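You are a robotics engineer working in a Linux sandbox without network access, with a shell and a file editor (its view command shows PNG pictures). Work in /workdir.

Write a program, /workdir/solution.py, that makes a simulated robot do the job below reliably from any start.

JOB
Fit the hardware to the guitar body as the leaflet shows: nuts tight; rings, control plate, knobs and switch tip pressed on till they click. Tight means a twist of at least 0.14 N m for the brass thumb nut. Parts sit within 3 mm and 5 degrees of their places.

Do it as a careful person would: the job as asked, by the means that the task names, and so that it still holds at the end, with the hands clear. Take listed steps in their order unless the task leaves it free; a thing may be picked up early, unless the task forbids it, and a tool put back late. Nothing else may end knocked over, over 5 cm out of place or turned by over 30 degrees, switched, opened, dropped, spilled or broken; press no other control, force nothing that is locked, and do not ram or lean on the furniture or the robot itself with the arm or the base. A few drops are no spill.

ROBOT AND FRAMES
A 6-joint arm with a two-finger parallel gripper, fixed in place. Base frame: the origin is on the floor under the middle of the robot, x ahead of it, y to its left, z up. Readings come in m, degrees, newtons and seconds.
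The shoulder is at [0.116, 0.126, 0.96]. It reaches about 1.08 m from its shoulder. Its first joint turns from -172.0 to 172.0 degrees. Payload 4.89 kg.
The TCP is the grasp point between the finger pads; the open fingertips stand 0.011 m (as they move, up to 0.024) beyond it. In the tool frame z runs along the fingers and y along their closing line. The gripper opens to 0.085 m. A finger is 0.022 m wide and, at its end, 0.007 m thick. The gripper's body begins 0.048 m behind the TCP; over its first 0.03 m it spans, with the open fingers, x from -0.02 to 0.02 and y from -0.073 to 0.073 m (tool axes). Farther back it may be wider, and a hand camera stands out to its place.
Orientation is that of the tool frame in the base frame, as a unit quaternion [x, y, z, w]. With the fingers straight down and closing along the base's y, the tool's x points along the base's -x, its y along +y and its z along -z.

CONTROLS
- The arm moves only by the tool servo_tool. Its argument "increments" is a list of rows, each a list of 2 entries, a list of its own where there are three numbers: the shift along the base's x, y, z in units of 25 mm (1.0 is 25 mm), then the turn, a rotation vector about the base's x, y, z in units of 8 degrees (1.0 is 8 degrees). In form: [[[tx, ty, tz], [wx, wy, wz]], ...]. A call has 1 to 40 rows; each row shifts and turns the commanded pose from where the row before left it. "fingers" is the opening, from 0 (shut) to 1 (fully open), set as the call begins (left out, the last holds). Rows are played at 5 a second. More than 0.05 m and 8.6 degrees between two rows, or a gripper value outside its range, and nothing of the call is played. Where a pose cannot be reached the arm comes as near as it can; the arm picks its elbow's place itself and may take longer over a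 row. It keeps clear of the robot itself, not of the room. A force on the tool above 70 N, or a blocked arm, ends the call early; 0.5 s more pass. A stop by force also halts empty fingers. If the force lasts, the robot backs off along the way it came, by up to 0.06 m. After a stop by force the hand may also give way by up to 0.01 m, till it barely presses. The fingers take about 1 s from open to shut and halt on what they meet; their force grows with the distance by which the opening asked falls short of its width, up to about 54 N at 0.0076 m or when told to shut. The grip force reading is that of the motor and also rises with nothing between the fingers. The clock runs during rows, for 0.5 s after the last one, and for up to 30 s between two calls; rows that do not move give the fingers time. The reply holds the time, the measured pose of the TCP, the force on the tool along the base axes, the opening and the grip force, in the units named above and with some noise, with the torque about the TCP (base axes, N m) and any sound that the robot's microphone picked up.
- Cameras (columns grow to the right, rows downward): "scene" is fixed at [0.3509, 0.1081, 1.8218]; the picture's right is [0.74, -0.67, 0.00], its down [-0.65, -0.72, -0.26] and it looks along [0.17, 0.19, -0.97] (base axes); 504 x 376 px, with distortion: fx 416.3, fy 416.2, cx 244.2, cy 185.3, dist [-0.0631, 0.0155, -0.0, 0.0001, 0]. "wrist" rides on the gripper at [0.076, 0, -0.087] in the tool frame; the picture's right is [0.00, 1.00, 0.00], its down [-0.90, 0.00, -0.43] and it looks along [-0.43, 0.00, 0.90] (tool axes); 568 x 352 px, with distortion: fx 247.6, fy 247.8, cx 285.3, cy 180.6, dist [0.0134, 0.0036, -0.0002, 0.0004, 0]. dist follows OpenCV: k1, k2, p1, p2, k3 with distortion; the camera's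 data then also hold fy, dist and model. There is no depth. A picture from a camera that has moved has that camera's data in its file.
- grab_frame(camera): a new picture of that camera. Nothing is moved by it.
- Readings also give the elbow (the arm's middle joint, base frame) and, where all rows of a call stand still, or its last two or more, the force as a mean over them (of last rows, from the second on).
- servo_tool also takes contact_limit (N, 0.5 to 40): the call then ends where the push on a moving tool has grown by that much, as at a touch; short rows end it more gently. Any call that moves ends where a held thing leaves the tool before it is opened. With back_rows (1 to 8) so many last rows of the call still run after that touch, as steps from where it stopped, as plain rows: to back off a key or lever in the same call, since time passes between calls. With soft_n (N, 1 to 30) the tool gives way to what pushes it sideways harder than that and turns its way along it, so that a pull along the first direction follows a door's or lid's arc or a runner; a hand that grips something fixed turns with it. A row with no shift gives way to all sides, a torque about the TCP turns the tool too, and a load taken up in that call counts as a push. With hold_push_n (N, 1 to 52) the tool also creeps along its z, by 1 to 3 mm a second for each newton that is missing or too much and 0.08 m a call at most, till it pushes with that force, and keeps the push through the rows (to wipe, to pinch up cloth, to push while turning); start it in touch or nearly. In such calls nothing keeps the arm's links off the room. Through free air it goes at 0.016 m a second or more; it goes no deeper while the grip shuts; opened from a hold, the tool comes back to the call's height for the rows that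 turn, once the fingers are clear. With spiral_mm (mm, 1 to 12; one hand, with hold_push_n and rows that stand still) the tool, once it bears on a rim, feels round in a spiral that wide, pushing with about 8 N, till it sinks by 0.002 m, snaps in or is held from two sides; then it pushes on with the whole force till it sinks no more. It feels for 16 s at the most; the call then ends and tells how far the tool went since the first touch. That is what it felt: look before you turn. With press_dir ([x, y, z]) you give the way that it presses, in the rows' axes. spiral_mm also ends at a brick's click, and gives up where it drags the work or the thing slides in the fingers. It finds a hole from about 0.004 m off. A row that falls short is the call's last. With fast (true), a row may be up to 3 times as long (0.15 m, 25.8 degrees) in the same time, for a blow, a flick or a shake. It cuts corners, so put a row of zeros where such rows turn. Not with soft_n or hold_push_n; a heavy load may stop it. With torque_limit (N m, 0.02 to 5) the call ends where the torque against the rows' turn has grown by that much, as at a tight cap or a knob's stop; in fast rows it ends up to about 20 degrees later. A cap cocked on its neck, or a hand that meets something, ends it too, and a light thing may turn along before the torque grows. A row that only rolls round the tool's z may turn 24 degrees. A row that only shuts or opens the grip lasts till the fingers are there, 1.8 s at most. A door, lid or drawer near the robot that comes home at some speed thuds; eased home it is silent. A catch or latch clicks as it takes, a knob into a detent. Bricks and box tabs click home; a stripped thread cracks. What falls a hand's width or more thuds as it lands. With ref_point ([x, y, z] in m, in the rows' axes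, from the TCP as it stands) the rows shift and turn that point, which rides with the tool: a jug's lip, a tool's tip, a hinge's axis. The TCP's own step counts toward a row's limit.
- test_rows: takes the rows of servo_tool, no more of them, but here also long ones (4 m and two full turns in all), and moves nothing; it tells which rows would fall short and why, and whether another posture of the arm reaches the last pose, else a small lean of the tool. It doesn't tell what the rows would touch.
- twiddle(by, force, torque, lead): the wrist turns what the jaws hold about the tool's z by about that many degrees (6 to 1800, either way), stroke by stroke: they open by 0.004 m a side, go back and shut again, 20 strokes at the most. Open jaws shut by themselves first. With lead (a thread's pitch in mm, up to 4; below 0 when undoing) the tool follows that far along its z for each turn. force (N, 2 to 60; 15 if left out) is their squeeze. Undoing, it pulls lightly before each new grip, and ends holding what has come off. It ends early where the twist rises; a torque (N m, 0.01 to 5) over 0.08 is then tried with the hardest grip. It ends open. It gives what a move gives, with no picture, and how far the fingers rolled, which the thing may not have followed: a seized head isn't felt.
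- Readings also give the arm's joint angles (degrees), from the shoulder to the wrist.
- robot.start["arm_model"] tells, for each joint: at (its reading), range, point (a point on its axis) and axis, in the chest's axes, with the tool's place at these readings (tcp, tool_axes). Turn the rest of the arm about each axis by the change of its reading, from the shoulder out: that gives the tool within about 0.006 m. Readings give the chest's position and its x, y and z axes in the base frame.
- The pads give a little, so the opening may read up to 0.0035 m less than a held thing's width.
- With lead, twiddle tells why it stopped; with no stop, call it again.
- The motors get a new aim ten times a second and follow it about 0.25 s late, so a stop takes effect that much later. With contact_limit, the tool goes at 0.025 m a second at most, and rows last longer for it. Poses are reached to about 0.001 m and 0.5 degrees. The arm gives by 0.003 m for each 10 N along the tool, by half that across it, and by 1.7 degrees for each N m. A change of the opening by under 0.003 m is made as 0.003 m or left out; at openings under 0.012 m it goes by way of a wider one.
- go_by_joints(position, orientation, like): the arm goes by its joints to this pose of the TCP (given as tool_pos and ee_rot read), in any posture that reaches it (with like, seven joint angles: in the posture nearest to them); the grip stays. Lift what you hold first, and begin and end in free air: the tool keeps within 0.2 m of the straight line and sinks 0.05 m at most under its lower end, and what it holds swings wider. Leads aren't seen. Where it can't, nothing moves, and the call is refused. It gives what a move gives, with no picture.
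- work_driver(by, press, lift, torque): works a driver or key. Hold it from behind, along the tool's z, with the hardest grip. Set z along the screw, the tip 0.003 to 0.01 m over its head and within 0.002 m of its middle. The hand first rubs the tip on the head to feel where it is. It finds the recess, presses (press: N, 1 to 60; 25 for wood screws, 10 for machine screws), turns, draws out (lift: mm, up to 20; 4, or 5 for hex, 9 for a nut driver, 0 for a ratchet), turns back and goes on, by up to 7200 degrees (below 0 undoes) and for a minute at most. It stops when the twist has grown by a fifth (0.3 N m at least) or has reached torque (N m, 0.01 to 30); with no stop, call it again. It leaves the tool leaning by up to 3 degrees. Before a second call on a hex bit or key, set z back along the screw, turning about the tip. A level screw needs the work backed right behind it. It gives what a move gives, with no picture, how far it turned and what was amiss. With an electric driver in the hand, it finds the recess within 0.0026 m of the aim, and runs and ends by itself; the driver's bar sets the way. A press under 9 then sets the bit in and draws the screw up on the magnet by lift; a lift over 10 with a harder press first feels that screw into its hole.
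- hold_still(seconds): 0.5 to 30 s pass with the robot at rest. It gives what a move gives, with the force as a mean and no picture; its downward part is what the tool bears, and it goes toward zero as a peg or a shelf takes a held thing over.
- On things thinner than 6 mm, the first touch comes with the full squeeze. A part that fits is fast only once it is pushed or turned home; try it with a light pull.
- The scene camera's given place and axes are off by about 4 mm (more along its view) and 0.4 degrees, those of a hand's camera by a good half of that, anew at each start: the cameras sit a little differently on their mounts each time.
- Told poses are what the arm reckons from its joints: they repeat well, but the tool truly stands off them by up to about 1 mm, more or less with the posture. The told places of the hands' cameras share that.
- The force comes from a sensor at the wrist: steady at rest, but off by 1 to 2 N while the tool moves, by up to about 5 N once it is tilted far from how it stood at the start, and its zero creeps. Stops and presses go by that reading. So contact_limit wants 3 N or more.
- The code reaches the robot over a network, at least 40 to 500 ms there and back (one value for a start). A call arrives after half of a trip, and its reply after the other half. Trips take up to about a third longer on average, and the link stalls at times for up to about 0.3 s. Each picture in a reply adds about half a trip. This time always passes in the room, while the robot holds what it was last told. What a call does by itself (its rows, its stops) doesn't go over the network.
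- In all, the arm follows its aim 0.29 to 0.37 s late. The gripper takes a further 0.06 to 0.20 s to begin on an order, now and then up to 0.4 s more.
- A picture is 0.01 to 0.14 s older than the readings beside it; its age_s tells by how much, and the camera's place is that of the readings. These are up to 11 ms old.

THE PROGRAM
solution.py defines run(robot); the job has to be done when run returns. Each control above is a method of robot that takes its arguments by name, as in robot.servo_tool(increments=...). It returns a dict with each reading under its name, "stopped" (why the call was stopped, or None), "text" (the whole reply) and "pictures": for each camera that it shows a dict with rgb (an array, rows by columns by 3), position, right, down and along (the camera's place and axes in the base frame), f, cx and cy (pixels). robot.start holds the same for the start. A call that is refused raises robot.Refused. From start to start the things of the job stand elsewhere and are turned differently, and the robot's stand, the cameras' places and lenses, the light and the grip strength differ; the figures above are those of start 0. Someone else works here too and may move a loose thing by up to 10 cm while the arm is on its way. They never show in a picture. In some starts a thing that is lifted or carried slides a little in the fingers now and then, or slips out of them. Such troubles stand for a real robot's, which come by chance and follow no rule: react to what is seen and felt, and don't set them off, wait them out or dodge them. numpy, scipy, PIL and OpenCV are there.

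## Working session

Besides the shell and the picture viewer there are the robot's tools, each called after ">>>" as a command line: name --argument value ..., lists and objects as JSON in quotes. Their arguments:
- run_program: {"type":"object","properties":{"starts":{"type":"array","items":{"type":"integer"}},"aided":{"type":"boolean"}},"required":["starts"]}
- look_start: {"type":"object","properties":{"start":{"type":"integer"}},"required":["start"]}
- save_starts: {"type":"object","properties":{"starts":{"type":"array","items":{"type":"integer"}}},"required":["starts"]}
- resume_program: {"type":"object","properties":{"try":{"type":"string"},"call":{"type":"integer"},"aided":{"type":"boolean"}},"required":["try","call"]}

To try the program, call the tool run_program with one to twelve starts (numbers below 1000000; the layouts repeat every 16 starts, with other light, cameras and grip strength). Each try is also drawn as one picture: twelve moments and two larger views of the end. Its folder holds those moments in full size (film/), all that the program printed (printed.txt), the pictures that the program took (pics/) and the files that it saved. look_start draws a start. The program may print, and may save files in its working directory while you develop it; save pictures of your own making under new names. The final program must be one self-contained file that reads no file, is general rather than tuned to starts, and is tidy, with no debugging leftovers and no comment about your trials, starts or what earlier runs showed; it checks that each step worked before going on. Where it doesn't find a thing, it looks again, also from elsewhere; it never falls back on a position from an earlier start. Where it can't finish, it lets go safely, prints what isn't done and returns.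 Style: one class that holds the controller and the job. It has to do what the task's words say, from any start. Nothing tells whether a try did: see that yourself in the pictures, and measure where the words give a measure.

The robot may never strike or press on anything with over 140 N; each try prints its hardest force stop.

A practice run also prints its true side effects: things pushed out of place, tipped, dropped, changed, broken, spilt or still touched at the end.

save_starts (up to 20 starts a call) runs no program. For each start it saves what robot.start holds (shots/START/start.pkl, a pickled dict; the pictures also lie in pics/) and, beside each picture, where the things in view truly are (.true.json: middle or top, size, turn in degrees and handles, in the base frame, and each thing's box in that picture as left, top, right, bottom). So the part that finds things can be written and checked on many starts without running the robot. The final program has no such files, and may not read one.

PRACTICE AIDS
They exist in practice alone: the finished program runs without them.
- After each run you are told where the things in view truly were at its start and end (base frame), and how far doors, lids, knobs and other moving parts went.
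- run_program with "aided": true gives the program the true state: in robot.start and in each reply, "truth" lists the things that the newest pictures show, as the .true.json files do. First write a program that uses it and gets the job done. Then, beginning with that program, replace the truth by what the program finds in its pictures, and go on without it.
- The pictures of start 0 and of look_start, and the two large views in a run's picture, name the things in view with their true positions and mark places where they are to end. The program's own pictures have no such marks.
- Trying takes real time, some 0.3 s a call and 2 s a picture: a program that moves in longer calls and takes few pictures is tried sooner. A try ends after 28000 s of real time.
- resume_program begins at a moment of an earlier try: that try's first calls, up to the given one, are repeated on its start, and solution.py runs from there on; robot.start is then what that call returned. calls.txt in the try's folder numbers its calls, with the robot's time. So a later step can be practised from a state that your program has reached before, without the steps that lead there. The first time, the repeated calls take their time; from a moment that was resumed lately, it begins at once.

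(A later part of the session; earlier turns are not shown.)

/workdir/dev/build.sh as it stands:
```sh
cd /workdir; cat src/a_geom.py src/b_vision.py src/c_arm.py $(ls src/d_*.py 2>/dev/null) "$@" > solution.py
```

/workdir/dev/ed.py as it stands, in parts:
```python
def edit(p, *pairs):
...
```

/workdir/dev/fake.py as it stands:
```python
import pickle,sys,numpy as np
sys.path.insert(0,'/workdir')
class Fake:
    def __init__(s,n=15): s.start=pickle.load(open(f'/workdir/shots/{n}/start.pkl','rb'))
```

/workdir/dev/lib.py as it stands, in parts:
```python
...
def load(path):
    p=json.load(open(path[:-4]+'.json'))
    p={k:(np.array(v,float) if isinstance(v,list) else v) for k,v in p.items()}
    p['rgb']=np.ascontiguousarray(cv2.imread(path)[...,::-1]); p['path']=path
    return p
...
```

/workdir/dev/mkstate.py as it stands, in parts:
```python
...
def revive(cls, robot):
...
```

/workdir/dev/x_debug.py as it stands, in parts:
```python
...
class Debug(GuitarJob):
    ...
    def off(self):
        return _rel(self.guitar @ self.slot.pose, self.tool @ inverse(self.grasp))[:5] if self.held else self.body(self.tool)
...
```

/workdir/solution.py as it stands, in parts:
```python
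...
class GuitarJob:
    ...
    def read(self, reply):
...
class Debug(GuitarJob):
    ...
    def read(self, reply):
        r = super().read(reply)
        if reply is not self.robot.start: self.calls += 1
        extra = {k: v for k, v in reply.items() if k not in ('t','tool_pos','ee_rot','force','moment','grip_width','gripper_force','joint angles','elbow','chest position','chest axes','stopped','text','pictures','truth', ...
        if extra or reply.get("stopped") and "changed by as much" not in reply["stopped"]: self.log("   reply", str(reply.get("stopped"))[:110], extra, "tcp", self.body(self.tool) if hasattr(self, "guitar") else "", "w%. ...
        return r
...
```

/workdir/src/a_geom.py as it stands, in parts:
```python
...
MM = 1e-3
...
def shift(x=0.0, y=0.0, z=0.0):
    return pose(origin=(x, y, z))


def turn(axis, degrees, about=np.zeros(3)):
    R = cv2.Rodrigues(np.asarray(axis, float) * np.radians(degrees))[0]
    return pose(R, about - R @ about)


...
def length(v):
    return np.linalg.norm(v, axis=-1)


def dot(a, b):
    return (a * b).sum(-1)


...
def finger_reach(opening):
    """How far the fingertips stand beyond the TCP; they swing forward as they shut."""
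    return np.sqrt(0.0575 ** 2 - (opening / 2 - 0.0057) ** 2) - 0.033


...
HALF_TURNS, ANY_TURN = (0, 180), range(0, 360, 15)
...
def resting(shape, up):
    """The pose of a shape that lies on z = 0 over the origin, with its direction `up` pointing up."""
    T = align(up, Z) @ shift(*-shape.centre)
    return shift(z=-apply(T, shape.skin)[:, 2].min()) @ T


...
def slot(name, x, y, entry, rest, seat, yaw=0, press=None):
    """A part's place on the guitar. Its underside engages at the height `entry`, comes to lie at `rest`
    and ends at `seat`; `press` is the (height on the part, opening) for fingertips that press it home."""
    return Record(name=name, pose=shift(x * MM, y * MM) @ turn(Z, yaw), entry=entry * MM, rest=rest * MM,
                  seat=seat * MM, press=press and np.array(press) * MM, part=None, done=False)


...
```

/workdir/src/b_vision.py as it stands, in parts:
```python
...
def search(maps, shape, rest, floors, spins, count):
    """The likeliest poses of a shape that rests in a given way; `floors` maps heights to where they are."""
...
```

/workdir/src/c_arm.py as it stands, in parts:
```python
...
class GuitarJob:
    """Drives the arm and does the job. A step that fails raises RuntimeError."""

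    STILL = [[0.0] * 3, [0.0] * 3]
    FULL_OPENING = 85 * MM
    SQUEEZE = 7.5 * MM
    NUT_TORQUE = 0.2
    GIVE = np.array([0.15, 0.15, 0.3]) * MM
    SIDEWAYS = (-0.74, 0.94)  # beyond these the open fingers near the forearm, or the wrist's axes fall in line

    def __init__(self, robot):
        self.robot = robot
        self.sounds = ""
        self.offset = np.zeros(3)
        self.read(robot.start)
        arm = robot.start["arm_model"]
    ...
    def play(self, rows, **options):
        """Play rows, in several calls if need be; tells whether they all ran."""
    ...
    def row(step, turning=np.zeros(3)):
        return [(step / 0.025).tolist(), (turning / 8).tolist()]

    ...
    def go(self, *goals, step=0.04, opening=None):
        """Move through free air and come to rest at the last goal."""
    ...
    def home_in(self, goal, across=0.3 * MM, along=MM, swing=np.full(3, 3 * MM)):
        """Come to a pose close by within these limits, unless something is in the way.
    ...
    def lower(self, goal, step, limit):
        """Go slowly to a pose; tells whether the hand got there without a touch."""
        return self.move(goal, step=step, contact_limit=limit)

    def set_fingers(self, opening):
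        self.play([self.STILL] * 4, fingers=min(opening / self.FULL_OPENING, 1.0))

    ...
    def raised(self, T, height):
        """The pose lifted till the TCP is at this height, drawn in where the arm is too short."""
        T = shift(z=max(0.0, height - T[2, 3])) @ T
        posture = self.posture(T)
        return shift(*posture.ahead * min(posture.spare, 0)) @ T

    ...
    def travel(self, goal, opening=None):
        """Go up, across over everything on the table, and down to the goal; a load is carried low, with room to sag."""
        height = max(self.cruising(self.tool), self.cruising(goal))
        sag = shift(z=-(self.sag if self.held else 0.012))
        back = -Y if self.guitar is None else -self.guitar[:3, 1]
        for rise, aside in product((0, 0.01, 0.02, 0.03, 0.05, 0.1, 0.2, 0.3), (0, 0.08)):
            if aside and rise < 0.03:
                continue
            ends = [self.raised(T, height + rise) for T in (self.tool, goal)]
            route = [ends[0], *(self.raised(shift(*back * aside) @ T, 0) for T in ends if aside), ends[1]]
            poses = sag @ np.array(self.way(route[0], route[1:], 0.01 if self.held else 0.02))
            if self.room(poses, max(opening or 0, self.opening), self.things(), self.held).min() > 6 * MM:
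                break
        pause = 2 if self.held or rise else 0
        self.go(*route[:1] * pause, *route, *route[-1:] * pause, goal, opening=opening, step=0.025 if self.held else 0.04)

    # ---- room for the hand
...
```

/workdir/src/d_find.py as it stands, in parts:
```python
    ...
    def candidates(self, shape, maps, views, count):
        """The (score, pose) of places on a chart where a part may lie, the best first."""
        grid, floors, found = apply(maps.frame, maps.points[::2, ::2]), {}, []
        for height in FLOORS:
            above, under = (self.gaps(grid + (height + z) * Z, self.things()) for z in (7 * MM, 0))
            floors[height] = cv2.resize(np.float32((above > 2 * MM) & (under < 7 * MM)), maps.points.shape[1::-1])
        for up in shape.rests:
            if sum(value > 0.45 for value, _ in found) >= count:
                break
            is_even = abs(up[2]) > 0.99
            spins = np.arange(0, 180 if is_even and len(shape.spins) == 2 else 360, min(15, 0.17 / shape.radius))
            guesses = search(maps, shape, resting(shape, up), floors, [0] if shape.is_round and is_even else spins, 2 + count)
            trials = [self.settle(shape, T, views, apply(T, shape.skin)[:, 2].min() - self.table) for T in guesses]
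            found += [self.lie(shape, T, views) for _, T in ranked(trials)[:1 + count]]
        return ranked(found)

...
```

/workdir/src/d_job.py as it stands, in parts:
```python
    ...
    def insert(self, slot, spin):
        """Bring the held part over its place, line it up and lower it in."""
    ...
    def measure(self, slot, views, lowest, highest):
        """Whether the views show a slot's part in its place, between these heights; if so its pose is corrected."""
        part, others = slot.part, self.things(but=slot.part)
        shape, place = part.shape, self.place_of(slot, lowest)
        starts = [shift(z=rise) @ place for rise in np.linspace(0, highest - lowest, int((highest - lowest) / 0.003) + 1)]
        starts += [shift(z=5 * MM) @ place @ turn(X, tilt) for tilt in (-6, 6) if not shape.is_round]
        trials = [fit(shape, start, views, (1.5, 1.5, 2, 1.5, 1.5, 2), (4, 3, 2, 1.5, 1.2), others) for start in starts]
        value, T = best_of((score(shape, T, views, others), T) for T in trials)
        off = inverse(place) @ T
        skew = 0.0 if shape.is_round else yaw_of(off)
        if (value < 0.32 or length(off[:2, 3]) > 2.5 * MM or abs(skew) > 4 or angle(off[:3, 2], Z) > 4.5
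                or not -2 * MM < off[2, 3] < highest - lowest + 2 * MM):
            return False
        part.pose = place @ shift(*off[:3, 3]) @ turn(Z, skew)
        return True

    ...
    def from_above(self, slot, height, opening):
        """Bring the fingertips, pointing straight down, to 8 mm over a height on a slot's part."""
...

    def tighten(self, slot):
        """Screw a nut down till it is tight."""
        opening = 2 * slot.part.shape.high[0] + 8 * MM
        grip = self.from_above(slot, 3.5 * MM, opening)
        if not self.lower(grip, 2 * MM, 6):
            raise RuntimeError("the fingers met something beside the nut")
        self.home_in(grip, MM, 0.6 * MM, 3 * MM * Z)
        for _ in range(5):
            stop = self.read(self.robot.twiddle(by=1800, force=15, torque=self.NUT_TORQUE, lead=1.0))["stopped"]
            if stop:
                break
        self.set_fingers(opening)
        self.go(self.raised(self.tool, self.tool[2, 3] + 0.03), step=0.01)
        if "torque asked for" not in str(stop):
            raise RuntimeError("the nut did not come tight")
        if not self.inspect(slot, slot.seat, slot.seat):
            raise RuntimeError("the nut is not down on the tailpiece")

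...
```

View /workdir/runs/038_start24/film.png

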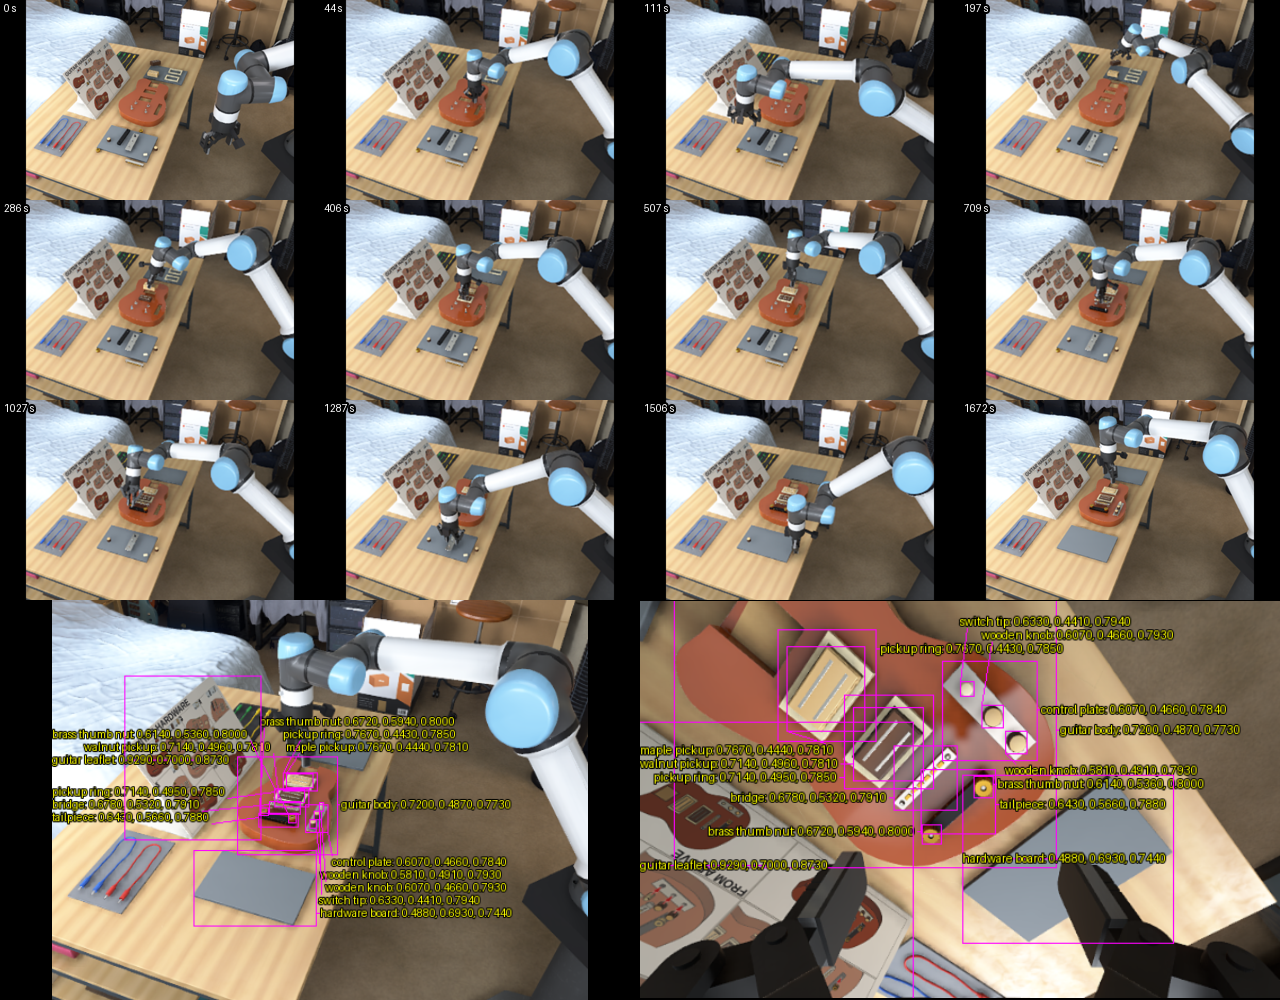

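```bash
cd /workdir && awk -F'[][ ]' '$2>=335 && $2<=372' runs/038_start24/log.txt | cut -c1-220; echo; awk -F'[][ ]' '$2>=40 && $2<=56' runs/038_start22/log.txt | cut -c1-220; echo; awk -F'[][ ]' '$2>=72 && $2<=86' runs/038_start27/log.txt | cut -c1-220; ls -la --time-style=full-iso runs/038_*/film.png
```

```text
[335 t1006]    lower [-403.8, 92.8, 18.9] -> [-404.1, 92.3, -8.6] free F [0.1, -0.3, 0.0]
[339 t1013]    picked w18.4 edges [0.6, 0.65] moved [-0.1, -0.3, 0.0] off [0.4, 0.0, 0.3, 0.0, 0.0, 0.0]
[339 t1013] insert nut
[341 t1018]    inhand [1.0, 0.2, -3.1] [-0.0, -0.1, -0.0] [0.57, 0.67, 0.27, 0.29, 0.3, 0.56, 0.69, 0.58, 0.67, 0.61, 0.35] w18.4 d [0.7, -0.2, 0.1] 
[341 t1018]    guitar [-0.6, -0.1, -0.0, 0.0, 0.0, 0.1] [0.66]
[343 t1020]    inhand [-0.0, -0.0, -0.1] [-0.0, -0.0, -0.0] [0.65, 0.66, 0.65, 0.31, 0.33, 0.67, 0.69, 0.66, 0.69, 0.38, 0.49] w18.4 d [0.5, 0.0, -0.1] 
[343 t1020]    guitar [-0.3, 0.2, -0.0, -0.0, 0.0, 0.1] [0.65]
[348 t1029]    lower [-0.2, -0.1, 27.3, 0.1, -0.0] -> [-0.2, 0.1, 22.9, 0.1, -0.0] touch F [-1.2, 0.0, 0.0]
[349 t1034]    reply stopped in row 5: it sank and bears again, or is held from two sides; the commanded pose is now the measured o {'the tool went since the first touch': [-0.0017, -0.001, -0.0002]} tcp [-111.7, 38.8, 4
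[349 t1034]    push {'hold_push_n': 12, 'spiral_mm': 2, 'press_dir': [0, 0, -1]} [-0.6, -1.8, 22.9, 0.4, -0.2] F [-0.6, -0.4, 6.5]
[353 t1038]    inhand [-0.0, 0.1, -0.0] [0.0, -0.0, 0.0] [0.65, 0.65, 0.64, 0.33, 0.33, 0.67, 0.69, 0.65, 0.69, 0.37, 0.51] w18.4 d [0.6, -0.3, 0.0] 
[353 t1038]    guitar [0.1, -1.3, -0.0, -0.0, 0.0, 0.3] [0.66]
[357 t1046]    lower [-0.0, -0.2, 26.8, 0.0, -0.3] -> [-0.6, -0.1, 22.8, 0.1, -0.3] touch F [-0.0, 0.5, 0.9]
[358 t1063]    reply None {'the tool went since the first touch': [-0.0001, 0.0, -0.0004]} tcp [-111.7, 40.6, 47.9] w18.4 F [0.2, -0.2, 7.4]
[358 t1063]    push {'hold_push_n': 12, 'spiral_mm': 2, 'press_dir': [0, 0, -1]} [-0.5, -0.1, 22.4, 0.3, -0.4] F [-0.3, -0.9, 8.2]
[368 t1083]    guitar [0.4, 0.4, -0.0, -0.0, -0.0, -0.0] [0.77]
[368 t1083] inspect nut True 0.57 [0.4, -0.1, 19.7, -0.1, -1.3, -0.0]

[44 t129]    picked w36.0 edges [0.79, 0.7] moved [0.4, -0.1, -0.0] off [0.1, 0.0, -0.1, 0.0, 0.2, 0.0]
[44 t129] insert walnut pickup
[46 t138]    inhand [0.3, 0.1, 0.3] [-0.1, 0.0, 0.2] [0.68, 0.68, 0.65, 0.64, 0.63, 0.67, 0.7, 0.6, 0.7, 0.53, 0.64] w36.0 d [-0.7, -0.7, 0.3] 
[46 t138]    guitar [0.0, 0.3, 0.0, -0.0, -0.0, 0.0] [0.75]
[48 t140]    inhand [0.0, -0.1, 0.1] [-0.0, 0.2, 0.1] [0.69, 0.7, 0.68, 0.67, 0.67, 0.68, 0.7, 0.64, 0.74, 0.54, 0.64] w36.0 d [-0.4, -1.0, 0.5] 
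[48 t140]    guitar [0.2, -0.1, 0.1, -0.0, -0.0, 0.1] [0.73]
[52 t149]    lower [-0.2, 0.3, 1.8, 0.3, -0.1] -> [-0.6, 0.8, -8.5, 0.6, 0.1] touch F [0.2, -0.1, 1.6]
[53 t167]    reply None {'the tool went since the first touch': [-0.0007, -0.0002, -0.0027]} tcp [-10.8, 6.4, 28.1] w36.0 F [-0.2, -1.0, 5.2]
[53 t167]    push {'hold_push_n': 12, 'spiral_mm': 2, 'press_dir': [0, 0, -1]} [-0.6, -0.1, -11.1, -0.1, -0.2] F [-0.9, -0.4, 7.6]

[73 t209]    inhand [0.1, -0.1, -0.0] [0.1, -0.1, -0.1] [0.3, 0.31, 0.27, 0.11, 0.16, 0.31, 0.31, 0.29, 0.32, 0.2, 0.24] w71.2 d [-0.2, 0.7, 0.1] 
[73 t209]    guitar [-0.7, 0.4, -0.0, 0.0, -0.0, 0.0] [0.61]
[75 t211]    inhand [0.1, -0.3, -0.0] [0.1, -0.1, -0.1] [0.32, 0.3, 0.24, 0.24, 0.21, 0.31, 0.32, 0.3, 0.32, 0.21, 0.3] w71.2 d [-0.3, 0.4, 0.5] 
[75 t211]    guitar [0.3, -0.1, 0.0, -0.0, -0.0, -0.1] [0.62]
[81 t224]    lower [0.0, 0.2, 2.2, -0.1, -0.0] -> [0.2, 0.5, -7.2, -0.2, 0.2] touch F [-0.2, -0.9, 2.1]
[82 t241]    reply None {'the tool went since the first touch': [0.0, -0.0001, -0.0003]} tcp [64.0, 0.5, 22.2] w71.2 F [0.0, -0.9, 7.1]
[82 t241]    push {'hold_push_n': 12, 'spiral_mm': 2, 'press_dir': [0, 0, -1]} [0.3, 0.4, -7.7, -0.2, -0.7] F [0.6, -1.2, 8.5]
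-rw-r--r-- 1 agent agent 1383299 1970-01-01 00:00:00.000000000 +0000 runs/038_start19/film.png
-rw-r--r-- 1 agent agent 1548592 1970-01-01 00:00:00.000000000 +0000 runs/038_start20/film.png
-rw-r--r-- 1 agent agent 1575904 1970-01-01 00:00:00.000000000 +0000 runs/038_start22/film.png
-rw-r--r-- 1 agent agent 1700323 1970-01-01 00:00:00.000000000 +0000 runs/038_start24/film.png
-rw-r--r-- 1 agent agent 1432500 1970-01-01 00:00:00.000000000 +0000 runs/038_start26/film.png
-rw-r--r-- 1 agent agent 1404587 1970-01-01 00:00:00.000000000 +0000 runs/038_start27/film.png
```

```bash
cd /workdir
awk 'length>120 {print FILENAME":"FNR": "length": "$0}' src/*.py; cat dev/ed.py; python3 -m pyflakes --version; bash dev/build.sh; python3 - <<'E'
import re,ast
s=open('solution.py').read()
t=ast.parse(s)
names=[n.name for n in ast.walk(t) if isinstance(n,(ast.FunctionDef,))]+[x.id for n in t.body if isinstance(n,ast.Assign) for tt in n.targets for x in ast.walk(tt) if isinstance(x,ast.Name)]
for n in set(names):
    if len(re.findall(r'\b'+n+r'\b',s))<2: print('unused',n)
attrs=set(re.findall(r'\.(\w+)',s))
for a in set(re.findall(r'self\.(\w+) =',s)):
    if len(re.findall(r'\.'+a+r'\b',s))<3: print('rare',a,len(re.findall(r'\.'+a+r'\b',s)))
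for n in ast.walk(t):
    if isinstance(n,ast.FunctionDef) and not ast.get_docstring(n) and n.end_lineno-n.lineno>5: print('nodoc',n.name,n.end_lineno-n.lineno)
E
```

```text
src/a_geom.py:99: 123:     """A box. `edges` is the trust in its edges, or in its lower and its upper ones; if not filled it is only a drawing."""
src/b_vision.py:253: 121:         for (x, y, level), channel, weight in zip(np.int32(np.round(points / maps.cell / [1, 1, 2])), channels, weights):
src/c_arm.py:203: 122:         self.go(*route[:1] * pause, *route, *route[-1:] * pause, goal, opening=opening, step=0.025 if self.held else 0.04)
src/c_arm.py:253: 132:             costs = costs + 20 * ((length(poses[:, :3, 3] - snag[:3, 3]) < 0.012) & (abs(dot(poses[:, :3, 1], snag[:3, 1])) > 0.95))
src/d_find.py:196: 126:             guesses = search(maps, shape, resting(shape, up), floors, [0] if shape.is_round and is_even else spins, 2 + count)
src/d_find.py:246: 125:         """Find a part again near where it is thought to lie: (score, pose, views). Of one on its side both ends are seen."""
src/d_grasp.py:17: 121:             clear = (grasps.poses[:, :3, 3] @ up + finger_reach(grasps.widths) * slopes[:, 2] - 0.012 * abs(slopes[:, 0])
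src/d_grasp.py:158: 123:         """Let go of the held part where it is, and lift the hand clear; a finger that is under it is drawn aside first."""
src/d_job.py:74: 122:             if off[2] < max(1.5 * MM, (slot.entry - slot.rest) / 2) and length(off[:2]) < 4.5 * MM and length(lean) < 2.5:
src/d_job.py:96: 122:         starts = [shift(z=rise) @ place for rise in np.linspace(0, highest - lowest, int((highest - lowest) / 0.003) + 1)]
src/d_job.py:121: 122:         poses = np.array([part.pose @ turn(Z, spin) @ grip for spin in (ANY_TURN if part.shape.is_round else HALF_TURNS)])
def edit(p, *pairs):
    p='/workdir/'+p; s=open(p).read()
    for a,b in pairs:
        if isinstance(a,tuple):
            i=s.index(a[0]); j=s.index(a[1],i) if a[1] else len(s); s=s[:i]+b+s[j:]
        else:
            assert a in s, a
            s=s.replace(a,b)
    open(p,'w').write(s)
unused __init__
nodoc layer 17
nodoc __init__ 28
nodoc read 7
python3.13: No module named pyflakes
```

```bash
cd /workdir && python3 - <<'E'
import sys; sys.path.insert(0,'dev')
from ed import edit
edit('src/a_geom.py',
('''    """A box. `edges` is the trust in its edges, or in its lower and its upper ones; if not filled it is only a drawing."""''',
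 '''    """A box, or if not filled a drawing of one. `edges` is the trust in its edges, or in its lower and upper ones."""'''))
edit('src/b_vision.py',
('''        for (x, y, level), channel, weight in zip(np.int32(np.round(points / maps.cell / [1, 1, 2])), channels, weights):
''','''        cells = np.int32(np.round(points / maps.cell / [1, 1, 2]))
        for (x, y, level), channel, weight in zip(cells, channels, weights):
'''))
edit('src/c_arm.py',
('''        pause = 2 if self.held or rise else 0
        self.go(*route[:1] * pause, *route, *route[-1:] * pause, goal, opening=opening, step=0.025 if self.held else 0.04)
''','''        if self.held or rise:
            route = [route[0]] * 2 + route + [route[-1]] * 2
        self.go(*route, goal, opening=opening, step=0.025 if self.held else 0.04)
'''),
('''            costs = costs + 20 * ((length(poses[:, :3, 3] - snag[:3, 3]) < 0.012) & (abs(dot(poses[:, :3, 1], snag[:3, 1])) > 0.95))
''','''            alike = (length(poses[:, :3, 3] - snag[:3, 3]) < 0.012) & (abs(poses[:, :3, 1] @ snag[:3, 1]) > 0.95)
            costs = costs + 20 * alike
'''))
edit('src/d_find.py',
('''            spins = np.arange(0, 180 if is_even and len(shape.spins) == 2 else 360, min(15, 0.17 / shape.radius))
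            guesses = search(maps, shape, resting(shape, up), floors, [0] if shape.is_round and is_even else spins, 2 + count)
''','''            spins = np.arange(0, 360 / len(shape.spins) if is_even else 360, min(15, 0.17 / shape.radius))
            guesses = search(maps, shape, resting(shape, up), floors, spins[:1] if is_even and shape.is_round else spins,
                             2 + count)
'''.replace('''spins = np.arange(0, 360 / len(shape.spins) if is_even else 360, min(15, 0.17 / shape.radius))
            guesses = search(maps, shape, resting(shape, up), floors, spins[:1] if is_even and shape.is_round else spins,
                             2 + count)''','''spins = np.arange(0, 180 if is_even and len(shape.spins) == 2 else 360, min(15, 0.17 / shape.radius))
            if is_even and shape.is_round:
                spins = [0]
            guesses = search(maps, shape, resting(shape, up), floors, spins, 2 + count)''')),
('''        """Find a part again near where it is thought to lie: (score, pose, views). Of one on its side both ends are seen."""''',
 '''        """The (score, pose, views) of a part near where it is thought to lie; if on its side, from both ends."""'''))
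edit('src/d_grasp.py',
('''            clear = (grasps.poses[:, :3, 3] @ up + finger_reach(grasps.widths) * slopes[:, 2] - 0.012 * abs(slopes[:, 0])
                     - (grasps.widths / 2 + 11 * MM) * abs(slopes[:, 1]) - (shape.skin @ up).min() - depth)
''','''            tips = grasps.poses[:, :3, 3] @ up + finger_reach(grasps.widths) * slopes[:, 2]
            corners = tips - 0.012 * abs(slopes[:, 0]) - (grasps.widths / 2 + 11 * MM) * abs(slopes[:, 1])
            clear = corners - (shape.skin @ up).min() - depth
'''),
('''        """Let go of the held part where it is, and lift the hand clear; a finger that is under it is drawn aside first."""''',
 '''        """Let go of the held part where it is and lift the hand clear; a finger under it is drawn aside first."""'''))
edit('src/d_job.py',
('''            if off[2] < max(1.5 * MM, (slot.entry - slot.rest) / 2) and length(off[:2]) < 4.5 * MM and length(lean) < 2.5:
''','''            is_in = off[2] < max(1.5 * MM, (slot.entry - slot.rest) / 2)
            if is_in and length(off[:2]) < 4.5 * MM and length(lean) < 2.5:
'''),
('''        starts = [shift(z=rise) @ place for rise in np.linspace(0, highest - lowest, int((highest - lowest) / 0.003) + 1)]
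''','''        play = highest - lowest
        starts = [shift(z=rise) @ place for rise in np.linspace(0, play, int(play / 0.003) + 1)]
'''),
('off[2, 3] < highest - lowest + 2 * MM','off[2, 3] < play + 2 * MM'),
('''        poses = np.array([part.pose @ turn(Z, spin) @ grip for spin in (ANY_TURN if part.shape.is_round else HALF_TURNS)])
''','''        spins = ANY_TURN if part.shape.is_round else HALF_TURNS
        poses = np.array([part.pose @ turn(Z, spin) @ grip for spin in spins])
'''))
E
awk 'length>120 {print FILENAME":"FNR": "length": "$0}' src/*.py; cat dev/mkstate.py; grep -n "twiddle" runs/038_start19/calls.txt | head -20; grep -B1 -A8 "rose" runs/038_start19/log.txt | cut -c1-260 | head -30
```

```text
"""mkstate.py RUN CALL > code that rebuilds the job as it stood at that view, for resume_program"""
import sys; sys.path.insert(0,'/workdir/dev')
from runs import *
from fake import Fake
e=views(sys.argv[1]).info[int(sys.argv[2])]; s=Fake().start
print("\n\nimport time\nSTATE =",dict(things=[(n,T.round(6).tolist()) for n,T in e['things']],tone=e['tone'].tolist(),mount=(inverse(e['cam'][0])@e['pose']).tolist(),camera=(inverse(e['tool'])@e['cam'][0]).tolist(),arm={k:np.array(v).tolist() for k,v in vars(GuitarJob(Fake()).arm).items()}))
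print('''
def revive(cls, robot):
    job = cls.__new__(cls); job.robot, job.sounds = robot, ""; job.guitar = None; job.offset = np.zeros(3); job.read(robot.start)
    job.arm = Record(**{k: np.array(v) for k, v in STATE["arm"].items()}); job.camera = np.array(STATE["camera"]); job.mount = Record(pose=np.array(STATE["mount"]))
    job.tone = np.float32(STATE["tone"]); job.mats = []; job.slots = [Record(**vars(s)) for s in SLOTS]
    job.parts = [Record(name=s.name, shape=SHAPES[s.name], pose=None, seen=None, mistaken=[], staged=False, leaned=False, misses=0) for s in SLOTS]
    job.snags, job.held, job.grasp, job.width, job.sag, job.grasps, job.tare = [], None, None, 0.0, 0.0, {}, job.force
    for n, T in STATE["things"]:
        T = np.array(T)
        if n == "guitar": job.guitar = T; job.table = T[2, 3] - 0.04
        elif n == "mat": job.mats.append((MAT, T))
        elif n == "leaflet": job.stand_leaflet(T)
        else: p = [p for p in job.parts if p.name == n and p.pose is None][0]; p.pose, p.seen = T, apply(T, p.shape.centre)
    for s in job.slots:
        for p in job.loose():
            if not s.part and p.name == s.name and p.pose is not None and length(p.pose[:3, 3] - job.place_of(s, s.seat)[:3, 3]) < 0.007: s.part, s.done = p, True
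    return job
''')
287:287 649.6 s twiddle
288:288 712.2 s twiddle
289:289 738.9 s twiddle
327:327 877.8 s twiddle
328:328 940.8 s twiddle
329:329 967.0 s twiddle
[288 t712]    reply None {'fingers rolled': 900.0, 'strokes': 6} tcp [-110.3, -40.9, 43.6] w28.4 F [-1.1, 0.6, 0.0]
[289 t739]    reply the twist at the wrist rose to the torque asked for {'fingers rolled': 141.0, 'strokes': 3} tcp [-110.0, -41.2, 43.4] w28.4 F [-0.6, 0.4, -0.1]
[295 t750]    guitar [0.1, -0.0, 0.0, -0.0, 0.0, -0.0] [0.66]
[295 t750] inspect nut True 0.63 [0.0, -0.1, 13.5, -0.2, -0.3, -0.0]
[295 t750] done  cpu 3
[295 t750] ==== fill nut
[299 t761]    close nut 0.63 [0.543, 0.829, 0.746] t0 2
[299 t761] pick nut [0.543, 0.829, 0.746] t0 c21 w19+12 tilt 20/20 tip [-8.7, 0.0, 6.1] 
[303 t772]    lower [-320.7, 146.2, 19.6] -> [-320.6, 146.2, -8.9] free F [0.0, -0.4, 0.3]
[307 t778]    picked w20.1 edges [0.56, 0.63] moved [-0.1, 0.6, -0.0] off [-0.2, 0.0, 0.4, 0.0, -0.0, 0.0]
--
[328 t941]    reply None {'fingers rolled': 900.0, 'strokes': 6} tcp [-110.0, 40.1, 43.3] w28.4 F [-0.2, -0.3, 0.1]
[329 t967]    reply the twist at the wrist rose to the torque asked for {'fingers rolled': 140.0, 'strokes': 3} tcp [-110.2, 40.7, 42.4] w28.4 F [-0.3, -0.5, 0.0]
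[335 t978]    guitar [0.2, -0.0, -0.0, 0.0, -0.0, 0.1] [0.65]
[335 t978] inspect nut True 0.57 [-0.0, 0.4, 13.3, 0.4, -0.4, -0.0]
[335 t978] done  cpu 3
[335 t978] ==== fill control plate
[339 t986]    close control plate 0.78 [0.4, 0.644, 0.764] t0 2
[339 t986] pick contro [0.4, 0.644, 0.764] t0 c9 w30+12 tilt 0/0 tip [0.0, 0.0, 7.6] 
[343 t999]    lower [-291.0, -85.7, 31.1] -> [-290.0, -85.6, 2.5] free F [-0.8, 0.5, 0.2]
[349 t1009]    picked w30.0 edges [0.72, 0.74] moved [0.1, -0.1, 0.0] off [-0.3, 0.0, 0.0, 0.0, 0.1, 0.0]
```

```bash
cd /workdir && bash dev/build.sh && grep -n "grab_frame" runs/038_start19/calls.txt | awk -F: '$1>325 && $1<340' && python3 dev/mkstate.py 038_start19 335 > /tmp/state.py; tail -c 300 /tmp/state.py; cat > dev/x_torque.py <<'E'


def run(robot):
    job = revive(GuitarJob, robot)
    def angles():
        r = robot.grab_frame(camera="wrist")
        return [(np.round(t.get("middle"), 4).tolist(), t.get("turned", t.get("turn"))) for t in r["truth"] if "nut" in str(t.get("name", t))]
    print(str(robot.grab_frame(camera="wrist")["truth"])[:400])
    for slot in [s for s in job.slots if s.name == "nut"]:
        opening = 2 * slot.part.shape.high[0] + 8 * MM
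        grip = job.from_above(slot, 3.5 * MM, opening)
        print("before", angles())
        for sign, limit in ((1, 0.15), (1, 0.18), (1, 0.26), (-1, 0.3)):
            job.lower(grip, 2 * MM, 6); job.home_in(grip, 0.4 * MM, 0.6 * MM, 3 * MM * Z)
            job.play([job.STILL] * 4); m0 = np.mean([robot.hold_still(seconds=0.5)["moment"][2] for _ in range(3)])
            job.set_fingers(0.0); job.play([job.STILL] * 4)
            ms = []
            for k in range(25):
                job.play([job.row(np.zeros(3), -sign * Z * 0.6)] + [job.STILL] * 3)
                ms.append(round(job.reply["moment"][2] - m0, 2))
                if abs(ms[-1]) >= limit: break
            job.set_fingers(opening); job.go(job.raised(job.tool, job.tool[2, 3] + 0.02), step=0.01)
            print(sign, limit, ms, angles())
E
bash dev/build.sh /tmp/state.py dev/x_torque.py; python3 -c "import solution"; ls shots | head -3; python3 -c "
import json,glob; print(json.load(open(glob.glob('shots/*/*.true.json')[0] if glob.glob('shots/*/*.true.json') else glob.glob('shots/*/pics/*.true.json')[0])))" | cut -c1-400
```

```text
333:333 974.1 s grab_frame
335:335 978.4 s grab_frame
337:337 982.1 s grab_frame
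339:339 985.8 s grab_frame
d p.pose is None][0]; p.pose, p.seen = T, apply(T, p.shape.centre)
    for s in job.slots:
        for p in job.loose():
            if not s.part and p.name == s.name and p.pose is not None and length(p.pose[:3, 3] - job.place_of(s, s.seat)[:3, 3]) < 0.007: s.part, s.done = p, True
    return job

0
1
10
{'time_s': 0.0, 'things': [{'name': 'guitar body', 'centre': [0.665, 0.501, 0.773], 'size': [0.357, 0.27, 0.065], 'yaw': -45.0, 'tilt': 0, 'foot_top_z': [0.74, 0.805], 'box': [276, 243, 418, 362]}, {'name': 'maple pickup', 'centre': [0.866, 0.345, 0.762], 'size': [0.036, 0.07, 0.026], 'yaw': 62.0, 'tilt': 0, 'foot_top_z': [0.749, 0.775]}, {'name': 'walnut pickup', 'centre': [0.94, 0.204, 0.762], '
```

```bash
cd /workdir && python3 - <<'E'
import sys; sys.path.insert(0,'dev')
from ed import edit
edit('dev/x_torque.py',
('''        return [(np.round(t.get("middle"), 4).tolist(), t.get("turned", t.get("turn"))) for t in r["truth"] if "nut" in str(t.get("name", t))]
    print(str(robot.grab_frame(camera="wrist")["truth"])[:400])
''','''        T = r["truth"]; T = T["things"] if isinstance(T, dict) else T
        return [(t.get("centre"), t.get("yaw")) for t in T if "nut" in str(t.get("name", t))]
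'''))
E
bash dev/build.sh /tmp/state.py dev/x_torque.py; python3 -c "import solution"
```

```text
(no output)
```

>>> resume_program --try "038_start19" --call 335 --aided true

```text
start 19: the program ran to its end; ended at 1353 s after 250 calls; force stops 0; side effects: none; picture: runs/039_start19/film.png
truly, at the start (base frame, m): guitar body middle [0.665, 0.501, 0.773], turned -45.0 degrees; maple pickup middle [0.866, 0.345, 0.762], turned 62.0 degrees; walnut pickup middle [0.94, 0.204, 0.762], turned -116.0 degrees; bridge middle [0.394, 0.792, 0.756], turned -39.0 degrees; tailpiece middle [0.45, 0.747, 0.755], turned -45.0 degrees; pickup ring middle [0.784, 0.237, 0.753], turned 150.0 degrees; pickup ring middle [0.85, 0.17, 0.753], turned 53.0 degrees; brass thumb nut middle [0.494, 0.641, 0.746], turned 115.0 degrees; brass thumb nut middle [0.542, 0.831, 0.746], turned -46.0 degrees; control plate middle [0.399, 0.645, 0.764], turned -57.0 degrees; wooden knob middle [0.499, 0.73, 0.757], turned -167.0 degrees; wooden knob middle [0.385, 0.542, 0.748], turned -99.0 degrees; switch tip middle [0.328, 0.601, 0.755], turned 117.0 degrees
truly, at the end (base frame, m): guitar body middle [0.665, 0.501, 0.773], turned -45.0 degrees; walnut pickup middle [0.659, 0.51, 0.781], turned -45.0 degrees; bridge middle [0.622, 0.546, 0.791], turned -45.0 degrees; tailpiece middle [0.588, 0.578, 0.788], turned -45.0 degrees; pickup ring middle [0.659, 0.509, 0.785], turned -45.0 degrees; brass thumb nut middle [0.559, 0.55, 0.8], turned 100.0 degrees; brass thumb nut middle [0.617, 0.608, 0.8], turned -9.0 degrees; control plate middle [0.399, 0.645, 0.764], turned -57.0 degrees; wooden knob middle [0.499, 0.73, 0.757], turned -167.0 degrees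; wooden knob middle [0.385, 0.542, 0.748], turned -99.0 degrees; switch tip middle [0.33, 0.603, 0.755], turned 37.0 degrees; guitar leaflet middle [0.851, 0.686, 0.873], turned -43.0 degrees; hardware board middle [0.402, 0.699, 0.744], turned -45.0 degrees; red patch lead middle [0.609, 0.935, 0.748]; grey cable mat middle [0.619, 0.979, 0.742], turned -45.0 degrees; blue patch lead middle [0.664, 0.989, 0.748]
4(0.13), np.float64(0.19), np.float64(0.23), np.float64(0.2), np.float64(0.21), np.float64(0.24), np.float64(0.24), np.float64(0.21), np.float64(0.22), np.float64(0.29)] [([0.659, 0.51, 0.781], -45.0), ([0.559, 0.55, 0.8], 85.0), ([0.617, 0.608, 0.8], 0.0)]
-1 0.3 [np.float64(-0.15), np.float64(-0.13), np.float64(-0.13), np.float64(-0.13), np.float64(-0.13), np.float64(-0.15), np.float64(-0.12), np.float64(-0.14), np.float64(-0.12), np.float64(-0.1), np.float64(-0.09), np.float64(-0.13), np.float64(-0.11), np.float64(-0.09), np.float64(-0.09), np.float64(-0.09), np.float64(-0.08), np.float64(-0.07), np.float64(-0.08), np.float64(-0.08), np.float64(-0.09), np.float64(-0.04), np.float64(-0.05), np.float64(-0.08), np.float64(-0.03)] [([0.659, 0.51, 0.781], -45.0), ([0.559, 0.55, 0.8], 100.0), ([0.617, 0.608, 0.8], 0.0)]
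before [([0.659, 0.51, 0.781], -45.0), ([0.559, 0.55, 0.8], 100.0), ([0.617, 0.608, 0.8], 0.0)]
1 0.15 [np.float64(0.13), np.float64(0.17)] [([0.659, 0.51, 0.781], -45.0), ([0.559, 0.55, 0.8], 100.0), ([0.617, 0.608, 0.8], -1.0)]
1 0.18 [np.float64(0.17), np.float64(0.13), np.float64(0.15), np.float64(0.11), np.float64(0.16), np.float64(0.16), np.float64(0.16), np.float64(0.16), np.float64(0.14), np.float64(0.15), np.float64(0.13), np.float64(0.15), np.float64(0.22)] [([0.659, 0.51, 0.781], -45.0), ([0.559, 0.55, 0.8], 100.0), ([0.617, 0.608, 0.8], -6.0)]
1 0.26 [np.float64(0.17), np.float64(0.2), np.float64(0.19), np.float64(0.14), np.float64(0.21), np.float64(0.21), np.float64(0.22), np.float64(0.15), np.float64(0.22), np.float64(0.18), np.float64(0.23), np.float64(0.23), np.float64(0.2), np.float64(0.21), np.float64(0.19), np.float64(0.19), np.float64(0.21), np.float64(0.18), np.float64(0.22), np.float64(0.2), np.float64(0.19), np.float64(0.21), np.float64(0.15), np.float64(0.19), np.float64(0.16)] [([0.659, 0.51, 0.781], -45.0), ([0.559, 0.55, 0.8], 100.0), ([0.617, 0.608, 0.8], -16.0)]
-1 0.3 [np.float64(0.01), np.float64(0.03), np.float64(0.02), np.float64(0.06), np.float64(0.09), np.float64(0.02), np.float64(0.0), np.float64(-0.01), np.float64(-0.01), np.float64(-0.06), np.float64(-0.07), np.float64(-0.07), np.float64(-0.12), np.float64(-0.08), np.float64(-0.14), np.float64(-0.1), np.float64(-0.12), np.float64(-0.14), np.float64(-0.1), np.float64(-0.12), np.float64(-0.13), np.float64(-0.14), np.float64(-0.13), np.float64(-0.16), np.float64(-0.14)] [([0.659, 0.51, 0.781], -45.0), ([0.559, 0.55, 0.8], 100.0), ([0.617, 0.608, 0.8], -9.0)]
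```

```bash
cd /workdir && sed 's/np.float64(\([-0-9.]*\))/\1/g; s/(\[0.659, 0.51, 0.781\], -45.0), //' runs/039_start19/printed.txt
```

```text
before [([0.559, 0.55, 0.8], 90.0), ([0.617, 0.608, 0.8], -1.0)]
1 0.15 [-0.01, -0.03, -0.08, -0.13, -0.04, -0.03, -0.08, 0.05, 0.01, 0.05, 0.1, 0.08, 0.15] [([0.559, 0.55, 0.8], 90.0), ([0.617, 0.608, 0.8], -1.0)]
1 0.18 [-0.05, -0.03, -0.08, -0.11, -0.09, -0.06, -0.04, 0.02, -0.0, 0.07, 0.08, 0.13, 0.05, 0.08, 0.17, 0.11, 0.27] [([0.559, 0.55, 0.8], 89.0), ([0.617, 0.608, 0.8], 0.0)]
1 0.26 [-0.05, -0.04, -0.03, -0.05, -0.05, -0.12, -0.08, -0.07, 0.0, 0.01, 0.06, 0.08, 0.1, 0.15, 0.18, 0.13, 0.19, 0.23, 0.2, 0.21, 0.24, 0.24, 0.21, 0.22, 0.29] [([0.559, 0.55, 0.8], 85.0), ([0.617, 0.608, 0.8], 0.0)]
-1 0.3 [-0.15, -0.13, -0.13, -0.13, -0.13, -0.15, -0.12, -0.14, -0.12, -0.1, -0.09, -0.13, -0.11, -0.09, -0.09, -0.09, -0.08, -0.07, -0.08, -0.08, -0.09, -0.04, -0.05, -0.08, -0.03] [([0.559, 0.55, 0.8], 100.0), ([0.617, 0.608, 0.8], 0.0)]
before [([0.559, 0.55, 0.8], 100.0), ([0.617, 0.608, 0.8], 0.0)]
1 0.15 [0.13, 0.17] [([0.559, 0.55, 0.8], 100.0), ([0.617, 0.608, 0.8], -1.0)]
1 0.18 [0.17, 0.13, 0.15, 0.11, 0.16, 0.16, 0.16, 0.16, 0.14, 0.15, 0.13, 0.15, 0.22] [([0.559, 0.55, 0.8], 100.0), ([0.617, 0.608, 0.8], -6.0)]
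1 0.26 [0.17, 0.2, 0.19, 0.14, 0.21, 0.21, 0.22, 0.15, 0.22, 0.18, 0.23, 0.23, 0.2, 0.21, 0.19, 0.19, 0.21, 0.18, 0.22, 0.2, 0.19, 0.21, 0.15, 0.19, 0.16] [([0.559, 0.55, 0.8], 100.0), ([0.617, 0.608, 0.8], -16.0)]
-1 0.3 [0.01, 0.03, 0.02, 0.06, 0.09, 0.02, 0.0, -0.01, -0.01, -0.06, -0.07, -0.07, -0.12, -0.08, -0.14, -0.1, -0.12, -0.14, -0.1, -0.12, -0.13, -0.14, -0.13, -0.16, -0.14] [([0.559, 0.55, 0.8], 100.0), ([0.617, 0.608, 0.8], -9.0)]
```

```bash
cd /workdir
cat > dev/x_torque.py <<'E'


def run(robot):
    job = revive(GuitarJob, robot)
    def angles():
        T = robot.grab_frame(camera="wrist")["truth"]; T = T["things"] if isinstance(T, dict) else T
        return [t.get("yaw") for t in T if "thumb" in t["name"]]
    for slot, torques in zip([s for s in job.slots if s.name == "nut"], ((0.25, 0.3, 0.35, 0.4, 0.5, 0.6, 0.8, 1.0), (0.3, 0.3, 0.3, 0.4, 0.5, 0.6, 0.8, 1.0))):
        opening = 2 * slot.part.shape.high[0] + 8 * MM
        grip = job.from_above(slot, 3.5 * MM, opening)
        print("before", angles())
        job.lower(grip, 2 * MM, 6); job.home_in(grip, 0.4 * MM, 0.6 * MM, 3 * MM * Z)
        for torque in torques:
            r = job.read(robot.twiddle(by=180, force=15, torque=torque, lead=1.0))
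            print(torque, str(r["stopped"])[:70], r.get("fingers rolled"), r.get("strokes"), r.get("heard"), angles())
            if "crack" in job.sounds: break
        job.sounds = ""
        job.set_fingers(opening); job.go(job.raised(job.tool, job.tool[2, 3] + 0.03), step=0.01)
E
bash dev/build.sh /tmp/state.py dev/x_torque.py; python3 -c "import solution"
```

```text
(no output)
```

>>> resume_program --try "038_start19" --call 335 --aided true

```text
start 19: the program ran to its end; ended at 1271 s after 53 calls; force stops 0; side effects: none; picture: runs/040_start19/film.png
truly, at the start (base frame, m): guitar body middle [0.665, 0.501, 0.773], turned -45.0 degrees; maple pickup middle [0.866, 0.345, 0.762], turned 62.0 degrees; walnut pickup middle [0.94, 0.204, 0.762], turned -116.0 degrees; bridge middle [0.394, 0.792, 0.756], turned -39.0 degrees; tailpiece middle [0.45, 0.747, 0.755], turned -45.0 degrees; pickup ring middle [0.784, 0.237, 0.753], turned 150.0 degrees; pickup ring middle [0.85, 0.17, 0.753], turned 53.0 degrees; brass thumb nut middle [0.494, 0.641, 0.746], turned 115.0 degrees; brass thumb nut middle [0.542, 0.831, 0.746], turned -46.0 degrees; control plate middle [0.399, 0.645, 0.764], turned -57.0 degrees; wooden knob middle [0.499, 0.73, 0.757], turned -167.0 degrees; wooden knob middle [0.385, 0.542, 0.748], turned -99.0 degrees; switch tip middle [0.328, 0.601, 0.755], turned 117.0 degrees
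truly, at the end (base frame, m): guitar body middle [0.665, 0.501, 0.773], turned -45.0 degrees; maple pickup middle [0.712, 0.458, 0.781], turned -45.0 degrees; walnut pickup middle [0.659, 0.51, 0.781], turned -45.0 degrees; bridge middle [0.622, 0.546, 0.791], turned -45.0 degrees; tailpiece middle [0.588, 0.578, 0.788], turned -45.0 degrees; pickup ring middle [0.659, 0.509, 0.785], turned -45.0 degrees; pickup ring middle [0.712, 0.457, 0.785], turned 136.0 degrees; brass thumb nut middle [0.559, 0.55, 0.8], turned 64.0 degrees; brass thumb nut middle [0.617, 0.608, 0.8], turned -30.0 degrees; control plate middle [0.399, 0.645, 0.764], turned -57.0 degrees; wooden knob middle [0.499, 0.73, 0.757], turned -167.0 degrees; wooden knob middle [0.385, 0.542, 0.748], turned -99.0 degrees; switch tip middle [0.33, 0.603, 0.755], turned 37.0 degrees; guitar leaflet middle [0.851, 0.686, 0.873], turned -43.0 degrees; hardware board middle [0.402, 0.699, 0.744], turned -45.0 degrees; red patch lead middle [0.609, 0.935, 0.748]
before [90.0]
0.25 the twist at the wrist rose to the torque asked for 8.0 2 None [88.0, -1.0]
0.3 the twist at the wrist rose to the torque asked for 0.0 2 None [82.0, -1.0]
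0.35 the twist at the wrist rose to the torque asked for 0.0 2 None [75.0, -1.0]
0.4 the twist at the wrist rose to the torque asked for 0.0 2 None [71.0, -1.0]
0.5 None 180.0 3 None [69.0, 0.0]
0.6 None 180.0 3 None [67.0, 0.0]
0.8 None 180.0 3 None [65.0, 0.0]
1.0 None 180.0 3 None [64.0, 0.0]
before [64.0, 0.0]
0.3 the twist at the wrist rose to the torque asked for 26.0 2 None [64.0, -12.0]
0.3 the twist at the wrist rose to the torque asked for 0.0 2 None [64.0, -16.0]
0.3 the twist at the wrist rose to the torque asked for 0.0 2 None [64.0, -20.0]
0.4 the twist at the wrist rose to the torque asked for 0.0 2 None [64.0, -22.0]
0.5 None 180.0 3 None [64.0, -24.0]
0.6 None 180.0 3 None [64.0, -26.0]
0.8 None 180.0 3 None [64.0, -28.0]
1.0 None 180.0 3 None [64.0, -30.0]
```

```bash
cd /workdir; cat runs/040_start19/printed.txt
```

```text
before [90.0]
0.25 the twist at the wrist rose to the torque asked for 8.0 2 None [88.0, -1.0]
0.3 the twist at the wrist rose to the torque asked for 0.0 2 None [82.0, -1.0]
0.35 the twist at the wrist rose to the torque asked for 0.0 2 None [75.0, -1.0]
0.4 the twist at the wrist rose to the torque asked for 0.0 2 None [71.0, -1.0]
0.5 None 180.0 3 None [69.0, 0.0]
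0.6 None 180.0 3 None [67.0, 0.0]
0.8 None 180.0 3 None [65.0, 0.0]
1.0 None 180.0 3 None [64.0, 0.0]
before [64.0, 0.0]
0.3 the twist at the wrist rose to the torque asked for 26.0 2 None [64.0, -12.0]
0.3 the twist at the wrist rose to the torque asked for 0.0 2 None [64.0, -16.0]
0.3 the twist at the wrist rose to the torque asked for 0.0 2 None [64.0, -20.0]
0.4 the twist at the wrist rose to the torque asked for 0.0 2 None [64.0, -22.0]
0.5 None 180.0 3 None [64.0, -24.0]
0.6 None 180.0 3 None [64.0, -26.0]
0.8 None 180.0 3 None [64.0, -28.0]
1.0 None 180.0 3 None [64.0, -30.0]
```

```bash
cd /workdir
python3 - <<'E'
import sys; sys.path.insert(0,'dev')
from ed import edit
s=open('src/d_job.py').read()
if 'def twist' not in s:
    edit('src/c_arm.py',('''    NUT_TORQUE = 0.2
''','''    SNUG, TIGHT = 0.2, 0.3  # N m; the wrist stops well short of the torque that it is asked for
'''))
    edit('src/d_job.py',
('''    def tighten(self, slot):
        """Screw a nut down till it is tight."""
''','''    def twist(self, degrees, torque):
        """Turn the nut between the fingers; tells why the wrist stopped early, or None."""
        return self.read(self.robot.twiddle(by=degrees, force=15, torque=torque, lead=1.0))["stopped"]

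    def tighten(self, slot):
        """Screw a nut down till it is snug, then pull it tight."""
'''),
('''            stop = self.read(self.robot.twiddle(by=1800, force=15, torque=self.NUT_TORQUE, lead=1.0))["stopped"]
            if stop:
                break
''','''            stop = self.twist(1800, self.SNUG)
            if stop:
                break
        is_snug = "torque asked for" in str(stop)
        for _ in range(2 if is_snug else 0):
            self.twist(60, self.TIGHT)
'''),
('''        if "torque asked for" not in str(stop):
''','''        if not is_snug:
'''))
E
sed -n '/def twist/,/def bring/p' src/d_job.py
for r in runs/037_* runs/038_*; do echo -n "$r: "; awk '/==== fill/{n=$5" "$6} /\] done/{ if (n ~ /ring|control|knob|switch/) printf "%s=%s ", substr(n,1,4), ($4=="cpu"?"NONE":$4)}' $r/log.txt; echo; done; grep -h "push {'hold_push_n': [245][502]}" runs/038_*/log.txt | grep -o "hold_push_n': [0-9]*" | sort | uniq -c
```

```text
    def twist(self, degrees, torque):
        """Turn the nut between the fingers; tells why the wrist stopped early, or None."""
        return self.read(self.robot.twiddle(by=degrees, force=15, torque=torque, lead=1.0))["stopped"]

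    def tighten(self, slot):
        """Screw a nut down till it is snug, then pull it tight."""
        opening = 2 * slot.part.shape.high[0] + 8 * MM
        grip = self.from_above(slot, 3.5 * MM, opening)
        if not self.lower(grip, 2 * MM, 6):
            raise RuntimeError("the fingers met something beside the nut")
        self.home_in(grip, MM, 0.6 * MM, 3 * MM * Z)
        for _ in range(5):
            stop = self.twist(1800, self.SNUG)
            if stop:
                break
        is_snug = "torque asked for" in str(stop)
        for _ in range(2 if is_snug else 0):
            self.twist(60, self.TIGHT)
        self.set_fingers(opening)
        self.go(self.raised(self.tool, self.tool[2, 3] + 0.03), step=0.01)
        if not is_snug:
            raise RuntimeError("the nut did not come tight")
        if not self.inspect(slot, slot.seat, slot.seat):
            raise RuntimeError("the nut is not down on the tailpiece")

    def bring(self, slot):
runs/037_start15: ring=snap ring=snap cont=snap swit=snap knob=snap knob=snap 
runs/037_start9: ring=snap ring=snap cont=snap swit=snap knob=snap knob=snap 
runs/038_start19: ring=snap ring=snap cont=snap swit=snap knob=snap knob=snap 
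runs/038_start20: ring=snap ring=snap cont=snap swit=snap knob=snap knob=snap 
runs/038_start22: ring=snap ring=snap cont=snap swit=snap knob=snap knob=snap 
runs/038_start24: ring=snap ring=snap cont=snap swit=snap knob=snap knob=snap 
runs/038_start26: ring=snap ring=snap cont=snap swit=snap knob=snap knob=snap 
runs/038_start27: ring=snap ring=snap cont=snap swit=snap knob=snap knob=snap 
     36 hold_push_n': 25
     11 hold_push_n': 40
```

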